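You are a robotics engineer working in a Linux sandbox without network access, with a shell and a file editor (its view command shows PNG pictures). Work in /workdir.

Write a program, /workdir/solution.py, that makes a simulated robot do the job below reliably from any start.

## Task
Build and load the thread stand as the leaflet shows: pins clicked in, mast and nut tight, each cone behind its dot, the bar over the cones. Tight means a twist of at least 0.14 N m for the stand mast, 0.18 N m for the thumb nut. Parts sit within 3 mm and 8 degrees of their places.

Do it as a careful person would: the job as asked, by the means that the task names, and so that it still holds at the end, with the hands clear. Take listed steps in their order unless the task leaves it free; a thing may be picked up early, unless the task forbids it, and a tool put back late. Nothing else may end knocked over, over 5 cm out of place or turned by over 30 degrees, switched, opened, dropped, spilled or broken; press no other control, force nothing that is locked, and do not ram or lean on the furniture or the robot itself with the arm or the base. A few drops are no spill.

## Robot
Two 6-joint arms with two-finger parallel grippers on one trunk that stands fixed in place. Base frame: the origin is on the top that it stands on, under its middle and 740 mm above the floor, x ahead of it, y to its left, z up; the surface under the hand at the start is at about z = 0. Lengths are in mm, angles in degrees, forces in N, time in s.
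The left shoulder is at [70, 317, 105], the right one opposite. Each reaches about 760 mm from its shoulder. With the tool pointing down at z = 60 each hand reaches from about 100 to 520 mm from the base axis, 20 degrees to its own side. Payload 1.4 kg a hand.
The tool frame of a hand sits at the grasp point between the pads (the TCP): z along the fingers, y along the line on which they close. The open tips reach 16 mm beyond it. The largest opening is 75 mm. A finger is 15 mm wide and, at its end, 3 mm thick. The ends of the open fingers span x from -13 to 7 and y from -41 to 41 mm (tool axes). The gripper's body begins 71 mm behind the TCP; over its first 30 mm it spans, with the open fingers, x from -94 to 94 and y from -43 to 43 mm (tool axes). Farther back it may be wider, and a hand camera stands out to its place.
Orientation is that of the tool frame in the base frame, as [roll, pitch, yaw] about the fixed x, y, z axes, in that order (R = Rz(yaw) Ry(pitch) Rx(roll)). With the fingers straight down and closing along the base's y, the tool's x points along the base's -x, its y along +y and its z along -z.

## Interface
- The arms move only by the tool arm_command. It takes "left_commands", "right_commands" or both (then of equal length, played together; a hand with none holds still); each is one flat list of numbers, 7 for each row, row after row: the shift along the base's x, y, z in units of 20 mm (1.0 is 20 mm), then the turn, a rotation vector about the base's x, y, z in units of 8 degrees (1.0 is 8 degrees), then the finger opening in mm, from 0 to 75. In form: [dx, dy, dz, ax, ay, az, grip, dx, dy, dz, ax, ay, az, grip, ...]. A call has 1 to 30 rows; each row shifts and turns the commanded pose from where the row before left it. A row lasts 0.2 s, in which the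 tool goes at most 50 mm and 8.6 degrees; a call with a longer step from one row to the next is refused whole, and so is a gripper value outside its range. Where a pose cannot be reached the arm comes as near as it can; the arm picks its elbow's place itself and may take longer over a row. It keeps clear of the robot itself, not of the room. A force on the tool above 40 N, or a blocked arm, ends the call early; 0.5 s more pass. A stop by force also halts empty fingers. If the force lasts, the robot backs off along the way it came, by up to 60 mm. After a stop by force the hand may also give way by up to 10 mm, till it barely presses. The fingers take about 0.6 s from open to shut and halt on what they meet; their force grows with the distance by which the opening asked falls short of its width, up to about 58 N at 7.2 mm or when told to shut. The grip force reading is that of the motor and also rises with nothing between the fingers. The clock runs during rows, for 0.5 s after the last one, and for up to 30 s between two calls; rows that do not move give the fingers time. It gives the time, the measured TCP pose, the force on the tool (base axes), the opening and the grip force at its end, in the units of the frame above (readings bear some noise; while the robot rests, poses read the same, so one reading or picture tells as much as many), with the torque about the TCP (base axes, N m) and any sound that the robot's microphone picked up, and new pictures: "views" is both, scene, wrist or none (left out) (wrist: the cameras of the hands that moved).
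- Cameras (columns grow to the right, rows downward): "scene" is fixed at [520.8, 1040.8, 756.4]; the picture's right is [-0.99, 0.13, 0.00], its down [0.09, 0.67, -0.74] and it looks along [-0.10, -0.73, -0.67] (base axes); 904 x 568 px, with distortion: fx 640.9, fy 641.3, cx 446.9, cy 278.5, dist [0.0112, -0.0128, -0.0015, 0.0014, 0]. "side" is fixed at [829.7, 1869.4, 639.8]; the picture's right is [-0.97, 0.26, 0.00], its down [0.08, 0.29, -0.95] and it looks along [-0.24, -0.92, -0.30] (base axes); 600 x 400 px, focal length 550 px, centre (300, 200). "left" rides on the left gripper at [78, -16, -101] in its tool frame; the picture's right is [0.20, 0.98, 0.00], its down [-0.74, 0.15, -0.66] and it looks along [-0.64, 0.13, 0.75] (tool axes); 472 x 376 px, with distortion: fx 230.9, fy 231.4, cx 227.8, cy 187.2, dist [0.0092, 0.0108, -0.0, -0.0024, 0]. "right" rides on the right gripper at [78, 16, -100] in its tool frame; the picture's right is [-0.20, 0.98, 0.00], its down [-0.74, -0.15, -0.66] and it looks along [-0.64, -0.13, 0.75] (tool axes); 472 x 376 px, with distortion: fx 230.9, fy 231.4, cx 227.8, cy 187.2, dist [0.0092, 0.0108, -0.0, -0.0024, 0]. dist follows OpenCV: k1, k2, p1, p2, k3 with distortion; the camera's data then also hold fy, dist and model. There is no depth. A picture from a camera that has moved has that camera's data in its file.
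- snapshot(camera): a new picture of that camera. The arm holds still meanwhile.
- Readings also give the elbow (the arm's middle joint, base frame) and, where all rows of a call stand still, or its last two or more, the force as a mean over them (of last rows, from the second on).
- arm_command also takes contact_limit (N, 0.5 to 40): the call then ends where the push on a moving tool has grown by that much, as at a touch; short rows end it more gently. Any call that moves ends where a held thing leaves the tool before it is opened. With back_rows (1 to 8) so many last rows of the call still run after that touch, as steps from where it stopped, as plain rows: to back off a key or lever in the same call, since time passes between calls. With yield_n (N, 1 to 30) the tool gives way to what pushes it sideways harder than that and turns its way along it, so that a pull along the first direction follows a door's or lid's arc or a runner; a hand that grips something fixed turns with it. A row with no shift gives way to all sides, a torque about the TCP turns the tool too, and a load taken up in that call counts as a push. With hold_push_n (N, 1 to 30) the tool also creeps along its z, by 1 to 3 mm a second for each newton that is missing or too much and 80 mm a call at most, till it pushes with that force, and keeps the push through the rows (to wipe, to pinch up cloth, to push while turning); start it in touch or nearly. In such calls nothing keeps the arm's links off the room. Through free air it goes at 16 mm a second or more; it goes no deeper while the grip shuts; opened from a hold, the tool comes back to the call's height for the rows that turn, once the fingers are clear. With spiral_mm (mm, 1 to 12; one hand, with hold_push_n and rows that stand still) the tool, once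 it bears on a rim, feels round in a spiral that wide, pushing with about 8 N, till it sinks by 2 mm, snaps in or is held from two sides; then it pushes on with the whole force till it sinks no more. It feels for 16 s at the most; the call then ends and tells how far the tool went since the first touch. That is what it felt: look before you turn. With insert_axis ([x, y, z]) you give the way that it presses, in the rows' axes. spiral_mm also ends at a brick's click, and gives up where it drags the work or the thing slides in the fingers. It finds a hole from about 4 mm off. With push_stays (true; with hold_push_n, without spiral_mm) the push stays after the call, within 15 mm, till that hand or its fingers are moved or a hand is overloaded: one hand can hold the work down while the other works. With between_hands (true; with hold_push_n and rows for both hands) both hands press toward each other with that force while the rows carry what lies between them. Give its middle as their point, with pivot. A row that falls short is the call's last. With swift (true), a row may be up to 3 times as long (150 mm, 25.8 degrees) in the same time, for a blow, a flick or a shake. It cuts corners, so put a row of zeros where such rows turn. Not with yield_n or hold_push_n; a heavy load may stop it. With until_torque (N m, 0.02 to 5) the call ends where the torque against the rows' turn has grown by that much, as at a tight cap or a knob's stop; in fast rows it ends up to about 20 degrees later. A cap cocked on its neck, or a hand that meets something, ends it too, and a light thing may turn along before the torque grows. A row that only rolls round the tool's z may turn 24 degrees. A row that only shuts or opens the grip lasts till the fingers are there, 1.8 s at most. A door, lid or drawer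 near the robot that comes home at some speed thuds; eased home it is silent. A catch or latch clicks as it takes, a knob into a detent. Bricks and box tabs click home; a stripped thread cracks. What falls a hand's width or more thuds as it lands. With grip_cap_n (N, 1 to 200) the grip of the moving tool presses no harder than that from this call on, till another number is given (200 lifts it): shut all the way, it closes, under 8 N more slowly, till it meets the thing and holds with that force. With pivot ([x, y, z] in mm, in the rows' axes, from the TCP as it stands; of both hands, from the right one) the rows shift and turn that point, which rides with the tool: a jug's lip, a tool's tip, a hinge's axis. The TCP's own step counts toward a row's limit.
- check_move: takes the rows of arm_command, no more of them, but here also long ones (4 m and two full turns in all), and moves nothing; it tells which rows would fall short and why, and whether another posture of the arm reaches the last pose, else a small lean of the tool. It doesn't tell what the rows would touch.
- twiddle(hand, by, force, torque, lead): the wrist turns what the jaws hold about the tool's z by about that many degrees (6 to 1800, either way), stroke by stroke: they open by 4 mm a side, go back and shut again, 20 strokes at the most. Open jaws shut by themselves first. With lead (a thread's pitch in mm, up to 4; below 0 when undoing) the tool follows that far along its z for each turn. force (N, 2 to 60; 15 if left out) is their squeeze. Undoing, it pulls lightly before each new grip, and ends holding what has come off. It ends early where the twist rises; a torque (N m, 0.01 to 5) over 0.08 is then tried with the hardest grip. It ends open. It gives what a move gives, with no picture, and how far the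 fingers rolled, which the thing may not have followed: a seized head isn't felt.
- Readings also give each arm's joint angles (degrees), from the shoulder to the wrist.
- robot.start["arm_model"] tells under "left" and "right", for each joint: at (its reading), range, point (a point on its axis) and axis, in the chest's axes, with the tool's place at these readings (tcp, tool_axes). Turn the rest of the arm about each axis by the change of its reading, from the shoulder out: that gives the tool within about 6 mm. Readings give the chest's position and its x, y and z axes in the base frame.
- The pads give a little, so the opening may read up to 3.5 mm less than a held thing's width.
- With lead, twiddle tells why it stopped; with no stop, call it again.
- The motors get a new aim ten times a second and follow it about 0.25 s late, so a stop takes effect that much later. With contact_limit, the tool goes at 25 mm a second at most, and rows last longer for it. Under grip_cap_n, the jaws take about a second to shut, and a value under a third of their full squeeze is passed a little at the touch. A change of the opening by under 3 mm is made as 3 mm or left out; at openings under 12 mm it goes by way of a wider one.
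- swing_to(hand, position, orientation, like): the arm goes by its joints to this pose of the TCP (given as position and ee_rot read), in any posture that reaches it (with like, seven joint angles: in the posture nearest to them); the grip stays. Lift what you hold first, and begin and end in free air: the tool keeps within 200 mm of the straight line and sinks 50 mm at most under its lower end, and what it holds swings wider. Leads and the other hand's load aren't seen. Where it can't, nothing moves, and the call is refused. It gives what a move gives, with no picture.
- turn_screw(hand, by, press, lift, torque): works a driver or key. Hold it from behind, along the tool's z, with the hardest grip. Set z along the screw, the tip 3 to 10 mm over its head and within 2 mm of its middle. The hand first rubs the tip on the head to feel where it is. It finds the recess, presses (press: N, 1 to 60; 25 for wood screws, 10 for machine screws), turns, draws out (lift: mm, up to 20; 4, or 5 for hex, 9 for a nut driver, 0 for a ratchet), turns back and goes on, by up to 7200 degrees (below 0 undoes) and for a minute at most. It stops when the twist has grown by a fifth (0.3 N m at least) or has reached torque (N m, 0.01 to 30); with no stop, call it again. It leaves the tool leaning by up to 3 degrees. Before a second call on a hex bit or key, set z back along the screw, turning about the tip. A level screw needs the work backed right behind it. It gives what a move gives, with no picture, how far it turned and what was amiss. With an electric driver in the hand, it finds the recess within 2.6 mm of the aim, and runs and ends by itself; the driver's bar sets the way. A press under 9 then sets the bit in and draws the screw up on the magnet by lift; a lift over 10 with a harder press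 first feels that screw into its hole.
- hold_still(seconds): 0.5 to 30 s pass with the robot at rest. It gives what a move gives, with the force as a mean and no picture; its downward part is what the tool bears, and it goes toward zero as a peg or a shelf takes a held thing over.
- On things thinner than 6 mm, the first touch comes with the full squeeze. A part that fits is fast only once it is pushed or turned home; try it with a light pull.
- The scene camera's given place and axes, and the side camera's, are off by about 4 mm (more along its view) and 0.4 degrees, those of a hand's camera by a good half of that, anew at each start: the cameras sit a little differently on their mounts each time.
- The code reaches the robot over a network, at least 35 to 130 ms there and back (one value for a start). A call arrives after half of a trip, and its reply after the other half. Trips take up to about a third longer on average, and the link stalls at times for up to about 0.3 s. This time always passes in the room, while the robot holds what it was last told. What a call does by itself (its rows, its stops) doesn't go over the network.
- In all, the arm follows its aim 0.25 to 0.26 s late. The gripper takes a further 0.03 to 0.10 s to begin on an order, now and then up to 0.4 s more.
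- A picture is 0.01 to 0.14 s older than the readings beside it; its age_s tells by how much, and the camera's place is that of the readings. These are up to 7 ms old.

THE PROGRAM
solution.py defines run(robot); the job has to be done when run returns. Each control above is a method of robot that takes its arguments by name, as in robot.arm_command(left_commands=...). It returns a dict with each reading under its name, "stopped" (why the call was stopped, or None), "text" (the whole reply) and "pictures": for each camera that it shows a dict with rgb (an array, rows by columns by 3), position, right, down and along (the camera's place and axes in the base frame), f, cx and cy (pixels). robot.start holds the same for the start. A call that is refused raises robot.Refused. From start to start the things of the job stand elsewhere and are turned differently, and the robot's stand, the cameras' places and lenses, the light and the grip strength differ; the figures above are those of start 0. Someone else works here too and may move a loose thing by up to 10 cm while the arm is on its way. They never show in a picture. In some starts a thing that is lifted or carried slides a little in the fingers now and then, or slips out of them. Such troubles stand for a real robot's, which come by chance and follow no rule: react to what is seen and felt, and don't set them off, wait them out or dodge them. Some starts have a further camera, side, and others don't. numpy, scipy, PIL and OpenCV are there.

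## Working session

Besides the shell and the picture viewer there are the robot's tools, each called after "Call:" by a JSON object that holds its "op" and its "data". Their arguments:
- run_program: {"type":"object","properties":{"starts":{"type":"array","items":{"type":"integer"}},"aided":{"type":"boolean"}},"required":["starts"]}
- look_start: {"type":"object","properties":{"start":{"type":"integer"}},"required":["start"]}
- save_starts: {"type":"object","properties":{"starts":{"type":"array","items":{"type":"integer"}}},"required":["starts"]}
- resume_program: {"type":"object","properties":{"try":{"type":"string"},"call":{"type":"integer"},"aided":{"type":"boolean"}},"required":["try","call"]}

Start 0 reads:
t: 0.0
left_position: [160.6, 541.7, 129.3]
left_ee_rot: [179.4, -0.4, -179.9]
left_force: [-0.3, 0.5, 0.1]
left_torque: [0.03, -0.01, -0.03]
left_finger_gap: 75.0
left_gripper_force: 0.1
left_joint angles: [-58.7, 1.8, 0.0, 101.8, 76.1, 90.6, -58.6]
left_elbow: [75.1, 323.9, 369.0]
right_position: [388.9, -221.1, 131.0]
right_ee_rot: [179.7, -0.6, -179.9]
right_force: [0.8, 0.0, 0.3]
right_torque: [0.03, 0.02, -0.02]
right_finger_gap: 75.0
right_gripper_force: 0.2
right_joint angles: [11.8, 25.2, 0.0, 72.4, 82.9, 89.6, 11.7]
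right_elbow: [190.1, -272.7, 344.3]
chest position: [-0.1, 0.0, 105.1]
chest axes: [[1.0, 0.0, 0.0], [0.0, 1.0, 0.0], [0.0, 0.0, 1.0]]
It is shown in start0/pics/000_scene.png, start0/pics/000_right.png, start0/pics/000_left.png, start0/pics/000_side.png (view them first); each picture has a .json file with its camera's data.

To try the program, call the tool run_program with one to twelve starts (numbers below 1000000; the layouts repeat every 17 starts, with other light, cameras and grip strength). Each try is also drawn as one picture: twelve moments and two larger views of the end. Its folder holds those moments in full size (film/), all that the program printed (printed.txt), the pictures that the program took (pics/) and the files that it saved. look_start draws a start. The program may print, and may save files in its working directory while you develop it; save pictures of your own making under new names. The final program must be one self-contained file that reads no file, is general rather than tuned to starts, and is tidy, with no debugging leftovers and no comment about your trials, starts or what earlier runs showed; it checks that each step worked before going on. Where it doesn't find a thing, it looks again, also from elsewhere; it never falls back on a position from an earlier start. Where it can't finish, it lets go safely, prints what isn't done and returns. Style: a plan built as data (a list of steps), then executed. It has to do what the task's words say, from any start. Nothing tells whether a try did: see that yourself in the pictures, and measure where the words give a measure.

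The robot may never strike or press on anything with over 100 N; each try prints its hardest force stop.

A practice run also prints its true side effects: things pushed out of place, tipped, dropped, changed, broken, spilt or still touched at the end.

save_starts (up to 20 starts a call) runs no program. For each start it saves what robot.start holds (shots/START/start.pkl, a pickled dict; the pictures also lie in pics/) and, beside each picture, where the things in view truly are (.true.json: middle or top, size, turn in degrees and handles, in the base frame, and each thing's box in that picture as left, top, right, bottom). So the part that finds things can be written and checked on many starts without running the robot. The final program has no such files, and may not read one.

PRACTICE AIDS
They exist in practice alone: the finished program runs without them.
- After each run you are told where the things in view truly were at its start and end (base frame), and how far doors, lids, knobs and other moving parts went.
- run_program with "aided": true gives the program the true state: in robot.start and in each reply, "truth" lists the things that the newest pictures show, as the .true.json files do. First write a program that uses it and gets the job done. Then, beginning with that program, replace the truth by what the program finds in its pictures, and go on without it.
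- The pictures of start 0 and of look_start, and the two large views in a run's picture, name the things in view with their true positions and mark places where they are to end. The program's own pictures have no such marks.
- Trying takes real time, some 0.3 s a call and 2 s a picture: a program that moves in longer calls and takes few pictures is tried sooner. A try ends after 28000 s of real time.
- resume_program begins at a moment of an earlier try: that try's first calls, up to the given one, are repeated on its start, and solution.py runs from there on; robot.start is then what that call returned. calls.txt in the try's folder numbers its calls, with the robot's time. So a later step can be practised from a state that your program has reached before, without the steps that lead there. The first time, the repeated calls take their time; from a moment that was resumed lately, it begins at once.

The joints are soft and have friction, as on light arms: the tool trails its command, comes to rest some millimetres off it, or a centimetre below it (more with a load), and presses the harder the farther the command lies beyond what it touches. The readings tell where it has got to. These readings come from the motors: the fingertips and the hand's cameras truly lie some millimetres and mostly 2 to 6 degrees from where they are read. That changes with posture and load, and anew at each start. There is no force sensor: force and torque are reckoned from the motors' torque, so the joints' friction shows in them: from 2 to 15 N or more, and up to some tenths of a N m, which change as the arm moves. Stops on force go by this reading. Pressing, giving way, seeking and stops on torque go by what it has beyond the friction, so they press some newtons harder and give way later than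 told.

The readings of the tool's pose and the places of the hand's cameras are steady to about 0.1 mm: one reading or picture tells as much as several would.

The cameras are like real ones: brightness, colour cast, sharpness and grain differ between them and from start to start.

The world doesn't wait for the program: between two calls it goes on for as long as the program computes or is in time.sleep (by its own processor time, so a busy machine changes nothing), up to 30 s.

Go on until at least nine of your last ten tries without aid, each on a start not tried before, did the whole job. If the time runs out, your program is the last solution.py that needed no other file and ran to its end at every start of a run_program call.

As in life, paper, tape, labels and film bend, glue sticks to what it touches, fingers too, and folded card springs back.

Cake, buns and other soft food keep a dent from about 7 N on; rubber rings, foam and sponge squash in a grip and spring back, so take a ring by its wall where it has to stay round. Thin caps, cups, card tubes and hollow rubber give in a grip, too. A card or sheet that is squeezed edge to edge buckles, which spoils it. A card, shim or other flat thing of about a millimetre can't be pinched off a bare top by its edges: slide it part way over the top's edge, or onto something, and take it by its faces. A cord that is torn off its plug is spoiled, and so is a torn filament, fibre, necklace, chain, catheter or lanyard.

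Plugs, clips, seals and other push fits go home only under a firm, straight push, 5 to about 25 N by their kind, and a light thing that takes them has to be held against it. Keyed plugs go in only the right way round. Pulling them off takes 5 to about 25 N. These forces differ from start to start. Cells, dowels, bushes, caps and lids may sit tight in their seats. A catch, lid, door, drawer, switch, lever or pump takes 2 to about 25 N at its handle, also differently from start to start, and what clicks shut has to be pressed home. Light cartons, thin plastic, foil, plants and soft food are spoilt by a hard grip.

```bash
cd /workdir; ls -laR . | head -50; for f in start0/pics/*.json; do echo $f; cat $f; echo; done; nproc; free -g; python3 -V
```

```text
.:
total 16
drwxr-xr-x  4 agent agent 4096 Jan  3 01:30 .
drwxr-xr-x 22 root  root  4096 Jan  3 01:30 ..
drwxr-xr-x  2 agent agent 4096 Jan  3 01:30 pics
drwxr-xr-x  3 agent agent 4096 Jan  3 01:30 start0

./pics:
total 8
drwxr-xr-x 2 agent agent 4096 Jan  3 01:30 .
drwxr-xr-x 4 agent agent 4096 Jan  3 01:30 ..

./start0:
total 12
drwxr-xr-x 3 agent agent 4096 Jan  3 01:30 .
drwxr-xr-x 4 agent agent 4096 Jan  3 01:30 ..
drwxr-xr-x 2 agent agent 4096 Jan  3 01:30 pics

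./start0/pics:
total 1452
drwxr-xr-x 2 agent agent   4096 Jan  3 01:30 .
drwxr-xr-x 3 agent agent   4096 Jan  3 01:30 ..
-rw-r--r-- 1 agent agent    265 Jan  1  1970 000_left.json
-rw-r--r-- 1 agent agent 223757 Jan  1  1970 000_left.png
-rw-r--r-- 1 agent agent    272 Jan  1  1970 000_right.json
-rw-r--r-- 1 agent agent 250721 Jan  1  1970 000_right.png
-rw-r--r-- 1 agent agent    275 Jan  1  1970 000_scene.json
-rw-r--r-- 1 agent agent 628915 Jan  1  1970 000_scene.png
-rw-r--r-- 1 agent agent    194 Jan  1  1970 000_side.json
-rw-r--r-- 1 agent agent 350768 Jan  1  1970 000_side.png
start0/pics/000_left.json
{"position": [83.4, 524.2, 231.7], "right": [-0.2051, 0.9787, 0.01], "down": [0.743, 0.1491, 0.6525], "along": [0.6371, 0.1413, -0.7577], "f": 230.9, "cx": 227.8, "cy": 187.2, "fy": 231.4, "dist": [0.0092, 0.0108, -0.0, -0.0024, 0], "model": "radial", "age_s": 0.1}
start0/pics/000_right.json
{"position": [313.2, -206.9, 231.9], "right": [0.2012, 0.9795, 0.0016], "down": [0.7459, -0.1542, 0.6479], "along": [0.635, -0.1292, -0.7616], "f": 230.9, "cx": 227.8, "cy": 187.2, "fy": 231.4, "dist": [0.0092, 0.0108, -0.0, -0.0024, 0], "model": "radial", "age_s": 0.119}
start0/pics/000_scene.json
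{"position": [520.8, 1040.8, 756.4], "right": [-0.9912, 0.1325, 0.0], "down": [0.0891, 0.6665, -0.7401], "along": [-0.0981, -0.7336, -0.6724], "f": 640.9, "cx": 446.9, "cy": 278.5, "fy": 641.3, "dist": [0.0112, -0.0128, -0.0015, 0.0014, 0], "model": "radial", "age_s": 0.104}
start0/pics/000_side.json
{"position": [829.7, 1869.4, 639.8], "right": [-0.9666, 0.2562, 0.0], "down": [0.077, 0.2903, -0.9538], "along": [-0.2444, -0.922, -0.3004], "f": 549.5, "cx": 300.0, "cy": 200.0, "age_s": 0.101}
2
               total        used        free      shared  buff/cache   available
Mem:               3           0           3           0           0           3
Swap:              0           0           0
Python 3.13.15
```

View /workdir/start0/pics/000_scene.png

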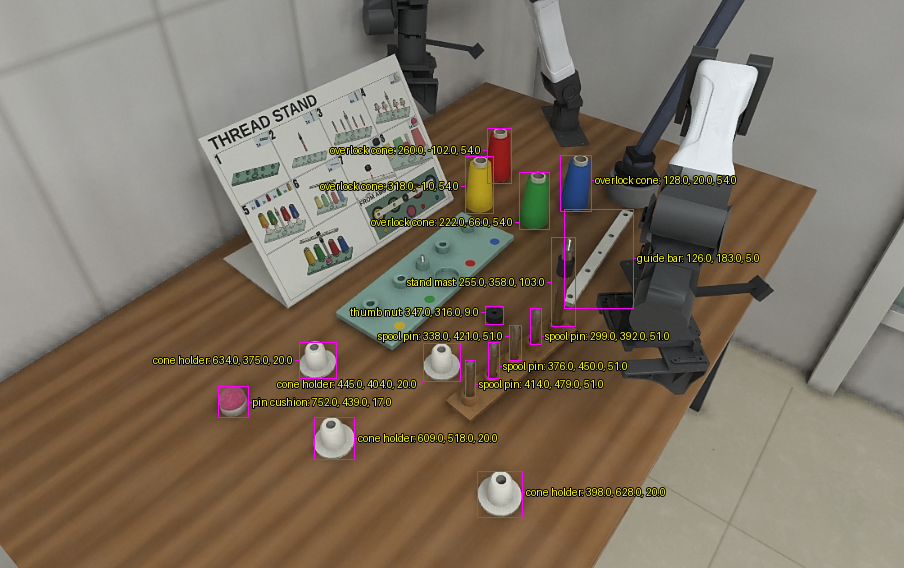

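View /workdir/start0/pics/000_right.png

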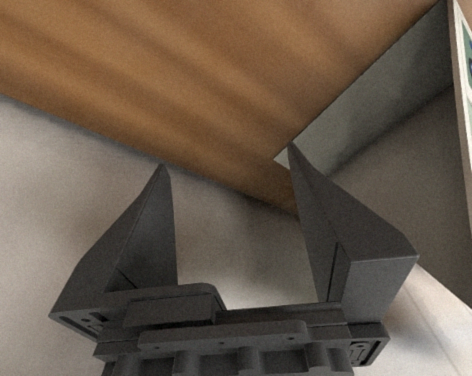

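View /workdir/start0/pics/000_left.png

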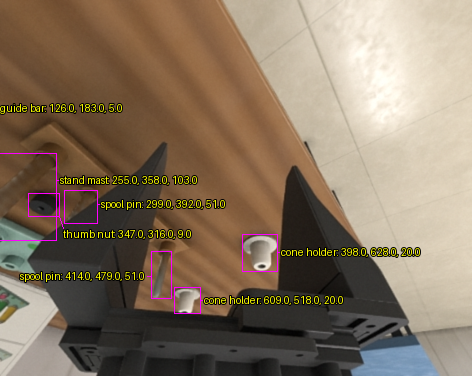

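View /workdir/start0/pics/000_side.png

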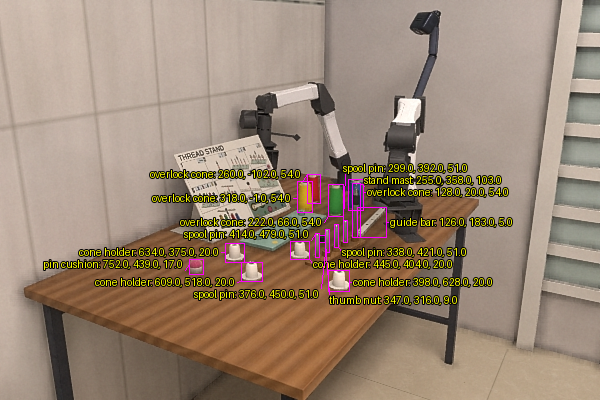

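Call:
{"op": "save_starts", "data": {"starts": [0,1,2,3,4,5,6,7,8,9,10,11,12,13,14,15,16]}}

```text
shots/0: start.pkl, pics/000_scene.true.json, pics/000_right.true.json, pics/000_left.true.json, pics/000_side.true.json
shots/1: start.pkl, pics/000_scene.true.json, pics/000_right.true.json, pics/000_left.true.json, pics/000_side.true.json
shots/2: start.pkl, pics/000_scene.true.json, pics/000_right.true.json, pics/000_left.true.json, pics/000_side.true.json
shots/3: start.pkl, pics/000_scene.true.json, pics/000_right.true.json, pics/000_left.true.json, pics/000_side.true.json
shots/4: start.pkl, pics/000_scene.true.json, pics/000_right.true.json, pics/000_left.true.json, pics/000_side.true.json
shots/5: start.pkl, pics/000_scene.true.json, pics/000_right.true.json, pics/000_left.true.json, pics/000_side.true.json
shots/6: start.pkl, pics/000_scene.true.json, pics/000_right.true.json, pics/000_left.true.json, pics/000_side.true.json
shots/7: start.pkl, pics/000_scene.true.json, pics/000_right.true.json, pics/000_left.true.json, pics/000_side.true.json
shots/8: start.pkl, pics/000_scene.true.json, pics/000_right.true.json, pics/000_left.true.json, pics/000_side.true.json
shots/9: start.pkl, pics/000_scene.true.json, pics/000_right.true.json, pics/000_left.true.json, pics/000_side.true.json
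shots/10: start.pkl, pics/000_scene.true.json, pics/000_right.true.json, pics/000_left.true.json, pics/000_side.true.json
shots/11: start.pkl, pics/000_scene.true.json, pics/000_right.true.json, pics/000_left.true.json, pics/000_side.true.json
shots/12: start.pkl, pics/000_scene.true.json, pics/000_right.true.json, pics/000_left.true.json, pics/000_side.true.json
shots/13: start.pkl, pics/000_scene.true.json, pics/000_right.true.json, pics/000_left.true.json, pics/000_side.true.json
shots/14: start.pkl, pics/000_scene.true.json, pics/000_right.true.json, pics/000_left.true.json, pics/000_side.true.json
shots/15: start.pkl, pics/000_scene.true.json, pics/000_right.true.json, pics/000_left.true.json, pics/000_side.true.json
shots/16: start.pkl, pics/000_scene.true.json, pics/000_right.true.json, pics/000_left.true.json, pics/000_side.true.json
```

```bash
cd /workdir; ls -R shots/0; cat shots/0/pics/000_scene.true.json; echo; python3 -c "
import pickle
s=pickle.load(open('shots/0/start.pkl','rb'))
for k,v in s.items():
    if k=='pictures':
        for c,p in v.items(): print(c,{a:(b.shape if hasattr(b,'shape') else b) for a,b in p.items()})
    else: print(k,':',v)
"; pip list 2>/dev/null
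```

```text
shots/0:
pics
start.pkl

shots/0/pics:
000_left.json
000_left.png
000_left.true.json
000_right.json
000_right.png
000_right.true.json
000_scene.json
000_scene.png
000_scene.true.json
000_side.json
000_side.png
000_side.true.json
{"time_s": 0.0, "things": [{"name": "cone holder", "centre": [445.0, 404.0, 20.0], "size": [56.0, 53.0, 40.0], "yaw": -130.0, "tilt": 0, "foot_top_z": [0.0, 40.0], "box": [423, 343, 460, 381]}, {"name": "overlock cone", "centre": [318.0, -1.0, 54.0], "size": [56.0, 56.0, 108.0], "yaw": -139.0, "tilt": 0, "foot_top_z": [0.0, 108.0], "box": [465, 156, 493, 213]}, {"name": "cone holder", "centre": [398.0, 628.0, 20.0], "size": [56.0, 53.0, 40.0], "yaw": -33.0, "tilt": 0, "foot_top_z": [0.0, 40.0], "box": [477, 471, 522, 517]}, {"name": "overlock cone", "centre": [222.0, 66.0, 54.0], "size": [56.0, 56.0, 108.0], "yaw": -161.0, "tilt": 0, "foot_top_z": [0.0, 108.0], "box": [519, 172, 549, 229]}, {"name": "cone holder", "centre": [634.0, 375.0, 20.0], "size": [56.0, 53.0, 40.0], "yaw": -45.0, "tilt": 0, "foot_top_z": [0.0, 40.0], "box": [299, 342, 336, 378]}, {"name": "overlock cone", "centre": [260.0, -102.0, 54.0], "size": [56.0, 56.0, 108.0], "yaw": -154.0, "tilt": 0, "foot_top_z": [0.0, 108.0], "box": [487, 128, 511, 183]}, {"name": "cone holder", "centre": [609.0, 518.0, 20.0], "size": [56.0, 53.0, 40.0], "yaw": 154.0, "tilt": 0, "foot_top_z": [0.0, 40.0], "box": [314, 417, 354, 459]}, {"name": "overlock cone", "centre": [128.0, 20.0, 54.0], "size": [56.0, 56.0, 108.0], "yaw": -123.0, "tilt": 0, "foot_top_z": [0.0, 108.0], "box": [560, 155, 591, 211]}, {"name": "guide bar", "centre": [126.0, 183.0, 5.0], "size": [300.0, 22.0, 10.0], "yaw": -129.0, "tilt": 0, "foot_top_z": [0.0, 10.0], "box": [564, 209, 633, 308]}, {"name": "pin cushion",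 "centre": [752.0, 439.0, 17.0], "size": [38.0, 38.0, 33.0], "yaw": 7.0, "tilt": 0, "foot_top_z": [0.0, 33.0], "box": [218, 386, 248, 417]}, {"name": "spool pin", "centre": [414.0, 479.0, 51.0], "size": [12.0, 12.0, 82.0], "yaw": -143.0, "tilt": 0, "foot_top_z": [10.0, 92.0], "box": [465, 360, 475, 397]}, {"name": "spool pin", "centre": [376.0, 450.0, 51.0], "size": [12.0, 12.0, 82.0], "yaw": -143.0, "tilt": 0, "foot_top_z": [10.0, 92.0], "box": [488, 342, 499, 378]}, {"name": "spool pin", "centre": [338.0, 421.0, 51.0], "size": [12.0, 12.0, 82.0], "yaw": -143.0, "tilt": 0, "foot_top_z": [10.0, 92.0], "box": [509, 325, 521, 360]}, {"name": "spool pin", "centre": [299.0, 392.0, 51.0], "size": [12.0, 12.0, 82.0], "yaw": -143.0, "tilt": 0, "foot_top_z": [10.0, 92.0], "box": [530, 308, 541, 344]}, {"name": "stand mast", "centre": [255.0, 358.0, 103.0], "size": [25.0, 25.0, 185.0], "yaw": -143.0, "tilt": 0, "foot_top_z": [10.0, 195.0], "box": [551, 237, 575, 326]}, {"name": "thumb nut", "centre": [347.0, 316.0, 9.0], "size": [30.0, 30.0, 18.0], "yaw": -27.0, "tilt": 0, "foot_top_z": [0.0, 18.0], "box": [485, 306, 503, 324]}]}
stopped : None
text : t: 0.0
left_position: [160.6, 541.7, 129.3]
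left_ee_rot: [179.4, -0.4, -179.9]
left_force: [-0.3, 0.5, 0.1]
left_torque: [0.03, -0.01, -0.03]
left_finger_gap: 75.0
left_gripper_force: 0.1
left_joint angles: [-58.7, 1.8, 0.0, 101.8, 76.1, 90.6, -58.6]
left_elbow: [75.1, 323.9, 369.0]
right_position: [388.9, -221.1, 131.0]
right_ee_rot: [179.7, -0.6, -179.9]
right_force: [0.8, 0.0, 0.3]
right_torque: [0.03, 0.02, -0.02]
right_finger_gap: 75.0
right_gripper_force: 0.2
right_joint angles: [11.8, 25.2, 0.0, 72.4, 82.9, 89.6, 11.7]
right_elbow: [190.1, -272.7, 344.3]
chest position: [-0.1, 0.0, 105.1]
chest axes: [[1.0, 0.0, 0.0], [0.0, 1.0, 0.0], [0.0, 0.0, 1.0]]
t : 0.0
left_position : [160.6, 541.7, 129.3]
left_ee_rot : [179.4, -0.4, -179.9]
left_force : [-0.3, 0.5, 0.1]
left_torque : [0.03, -0.01, -0.03]
left_finger_gap : 75.0
left_gripper_force : 0.1
left_joint angles : [-58.7, 1.8, 0.0, 101.8, 76.1, 90.6, -58.6]
left_elbow : [75.1, 323.9, 369.0]
right_position : [388.9, -221.1, 131.0]
right_ee_rot : [179.7, -0.6, -179.9]
right_force : [0.8, 0.0, 0.3]
right_torque : [0.03, 0.02, -0.02]
right_finger_gap : 75.0
right_gripper_force : 0.2
right_joint angles : [11.8, 25.2, 0.0, 72.4, 82.9, 89.6, 11.7]
right_elbow : [190.1, -272.7, 344.3]
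chest position : [-0.1, 0.0, 105.1]
chest axes : [[1.0, 0.0, 0.0], [0.0, 1.0, 0.0], [0.0, 0.0, 1.0]]
scene {'position': (3,), 'right': (3,), 'down': (3,), 'along': (3,), 'f': 640.9, 'cx': 446.9, 'cy': 278.5, 'fy': 641.3, 'dist': (5,), 'model': 'radial', 'age_s': 0.104, 'rgb': (568, 904, 3)}
right {'position': (3,), 'right': (3,), 'down': (3,), 'along': (3,), 'f': 230.9, 'cx': 227.8, 'cy': 187.2, 'fy': 231.4, 'dist': (5,), 'model': 'radial', 'age_s': 0.119, 'rgb': (376, 472, 3)}
left {'position': (3,), 'right': (3,), 'down': (3,), 'along': (3,), 'f': 230.9, 'cx': 227.8, 'cy': 187.2, 'fy': 231.4, 'dist': (5,), 'model': 'radial', 'age_s': 0.1, 'rgb': (376, 472, 3)}
side {'position': (3,), 'right': (3,), 'down': (3,), 'along': (3,), 'f': 549.5, 'cx': 300.0, 'cy': 200.0, 'age_s': 0.101, 'rgb': (400, 600, 3)}
arm_model : {'left': {'at': [-58.73, 1.79, 0.0, 101.85, 76.06, 90.63, -58.65], 'range': [[-148.0, 173.0], [-88.0, 118.0], [0.0, 0.0], [2.0, 175.0], [-88.0, 88.0], [2.0, 178.0], [-118.0, 118.0]], 'point': [[60.0, 300.0, -40.9], [70.4, 317.1, 0.0], [70.4, 317.1, 0.0], [74.7, 324.1, 263.9], [205.6, 539.7, 264.4], [226.3, 573.8, 190.6], [205.6, 540.4, 155.1]], 'axis': [[0.0, 0.0, -1.0], [-0.8547, 0.5191, 0.0], [0.0, 0.0, 0.0], [-0.8547, 0.5191, 0.0], [-0.8547, 0.5191, 0.0], [0.5191, 0.8547, 0.0052], [0.0067, -0.0101, 0.9999]], 'slides': [False, False, False, False, False, False, False], 'tcp': [160.7, 541.7, 24.4], 'tool_axes': [[-1.0, -0.0014, 0.0067], [-0.0014, 0.9999, 0.0101], [-0.0067, 0.0101, -0.9999]]}, 'right': {'at': [11.77, 25.24, 0.0, 72.4, 82.87, 89.58, 11.7], 'range': [[-148.0, 173.0], [-88.0, 118.0], [0.0, 0.0], [2.0, 175.0], [-88.0, 88.0], [2.0, 178.0], [-118.0, 118.0]], 'point': [[60.0, -300.0, -40.9], [79.6, -295.9, 0.0], [79.6, -295.9, 0.0], [189.8, -272.9, 238.8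], [435.3, -221.8, 265.7], [473.3, -213.9, 191.4], [434.3, -221.8, 156.4]], 'axis': [[0.0, 0.0, 1.0], [-0.2039, 0.979, 0.0], [0.0, 0.0, 0.0], [-0.2039, 0.979, 0.0], [-0.2039, 0.979, 0.0], [-0.9789, -0.2039, 0.0089], [-0.0102, 0.0053, -0.9999]], 'slides': [False, False, False, False, False, False, False], 'tcp': [389.0, -221.1, 25.9], 'tool_axes': [[-0.9999, -0.0013, 0.0102], [-0.0012, 1.0, 0.0053], [-0.0102, 0.0053, -0.9999]]}}
```

```bash
cd /workdir; mkdir -p tmp; python3 -c "
import pickle,cv2,numpy as np
ims=[]
for i in range(17):
    s=pickle.load(open(f'shots/{i}/start.pkl','rb'))
    p=s['pictures']
    print(i,list(p), p['scene']['position'], p['scene']['along'], p['scene']['f'],p['scene']['rgb'].shape, s['left_position'], s['right_position'], s['chest position'])
    im=p['scene']['rgb'][:,:,::-1].copy()
    cv2.imwrite(f'tmp/scene{i}.png',im)
    cv2.putText(im,str(i),(10,40),0,1.3,(0,0,255),3)
    ims.append(cv2.resize(im,(904,568)))
ims.append(ims[0]*0);ims.append(ims[0]*0);ims.append(ims[0]*0)
for k in range(5):
    g=ims[4*k:4*k+4]
    cv2.imwrite(f'tmp/grid{k}.png',np.vstack([np.hstack(g[:2]),np.hstack(g[2:])]))
im=cv2.imread('tmp/scene0.png')
cv2.imwrite('tmp/leaf.png',cv2.resize(im[40:360,180:540],None,fx=4,fy=4,interpolation=cv2.INTER_CUBIC))
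"
```

```text
0 ['scene', 'right', 'left', 'side'] [ 520.8 1040.8  756.4] [-0.0981 -0.7336 -0.6724] 640.9 (568, 904, 3) [160.6, 541.7, 129.3] [388.9, -221.1, 131.0] [-0.1, 0.0, 105.1]
1 ['scene', 'right', 'left', 'side'] [-113.3  309.3  952.3] [ 0.3906 -0.3692 -0.8433] 713.8 (568, 904, 3) [396.9, 295.5, 126.0] [396.1, -295.3, 124.2] [0.0, -0.0, 105.0]
2 ['scene', 'right', 'left', 'side'] [-431.7  681.9 1075.9] [ 0.538  -0.5092 -0.6718] 770.1 (568, 904, 3) [397.0, 295.3, 122.5] [394.1, -295.5, 125.6] [-0.0, -0.1, 105.0]
3 ['scene', 'right', 'left', 'side'] [-617.4 1021.  1198.2] [ 0.5378 -0.5718 -0.6195] 770.1 (568, 904, 3) [397.0, 295.1, 124.7] [397.4, -295.1, 123.5] [-0.0, 0.0, 104.9]
4 ['scene', 'right', 'left', 'side'] [ 671.  -466.5  973.6] [-0.3247  0.3581 -0.8754] 564.7 (568, 904, 3) [396.9, 295.6, 125.2] [397.2, -295.4, 124.2] [0.1, -0.2, 105.2]
5 ['scene', 'right', 'left', 'side'] [ -70.5 -589.8  892.7] [ 0.3348  0.4772 -0.8125] 628.3 (568, 904, 3) [396.6, 295.1, 127.0] [398.0, -294.9, 127.3] [0.2, -0.0, 105.1]
6 ['scene', 'right', 'left', 'side'] [-339.2 -786.9 1007.5] [ 0.4728  0.5756 -0.6672] 770.1 (568, 904, 3) [396.8, 295.8, 123.9] [397.0, -295.4, 123.9] [-0.1, -0.2, 104.9]
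7 ['scene', 'right', 'left', 'side'] [-438.5  789.9 1010.5] [ 0.5442 -0.5537 -0.6303] 770.1 (568, 904, 3) [396.0, 295.6, 120.4] [396.1, -295.8, 123.5] [0.0, -0.0, 105.1]
8 ['scene', 'right', 'left', 'side'] [-225.   785.3 1105.7] [ 0.4012 -0.5554 -0.7284] 770.1 (568, 904, 3) [397.4, 295.0, 107.0] [391.8, -296.2, 126.5] [0.1, -0.1, 105.1]
9 ['scene', 'right', 'left', 'side'] [ 255.5 -986.3  671. ] [ 0.0897  0.7999 -0.5934] 712.3 (568, 904, 3) [396.4, 294.7, 130.8] [394.6, -295.3, 124.8] [-0.1, -0.1, 105.0]
10 ['scene', 'right', 'left', 'side'] [-305.9  531.   639.9] [ 0.6349 -0.5794 -0.5112] 770.1 (568, 904, 3) [396.6, 295.5, 124.5] [392.6, -295.7, 127.6] [-0.1, -0.0, 105.0]
11 ['scene', 'right', 'left', 'side'] [-377.1  700.2 1566.6] [ 0.393  -0.4455 -0.8044] 770.1 (568, 904, 3) [398.5, 295.4, 115.3] [222.7, -508.9, 123.6] [0.1, -0.2, 104.9]
12 ['scene', 'right', 'left', 'side'] [-278.3 -598.3  868. ] [ 0.4624  0.4985 -0.7333] 746.3 (568, 904, 3) [395.2, 295.1, 121.4] [388.8, -221.1, 124.7] [0.1, 0.1, 105.0]
13 ['scene', 'right', 'left', 'side'] [-253.1  403.5  832.4] [ 0.5484 -0.3965 -0.7362] 684.3 (568, 904, 3) [396.7, 295.3, 121.8] [396.6, -295.8, 123.5] [0.1, 0.1, 104.9]
14 ['scene', 'right', 'left', 'side'] [ 650.7 -942.5 1130.4] [-0.2421  0.5821 -0.7763] 732.6 (568, 904, 3) [396.1, 295.4, 113.5] [224.0, -507.0, 124.4] [-0.0, 0.2, 105.1]
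15 ['scene', 'right', 'left', 'side'] [-491.6 -887.7  882. ] [ 0.5436  0.6066 -0.5801] 770.1 (568, 904, 3) [394.8, 295.3, 124.3] [396.9, -295.9, 123.8] [0.1, -0.1, 105.0]
16 ['scene', 'right', 'left', 'side'] [-230.1 -496.7  895.1] [ 0.5317  0.4063 -0.7431] 590.4 (568, 904, 3) [395.7, 295.5, 121.4] [396.2, -295.0, 124.1] [0.1, 0.1, 105.0]
```

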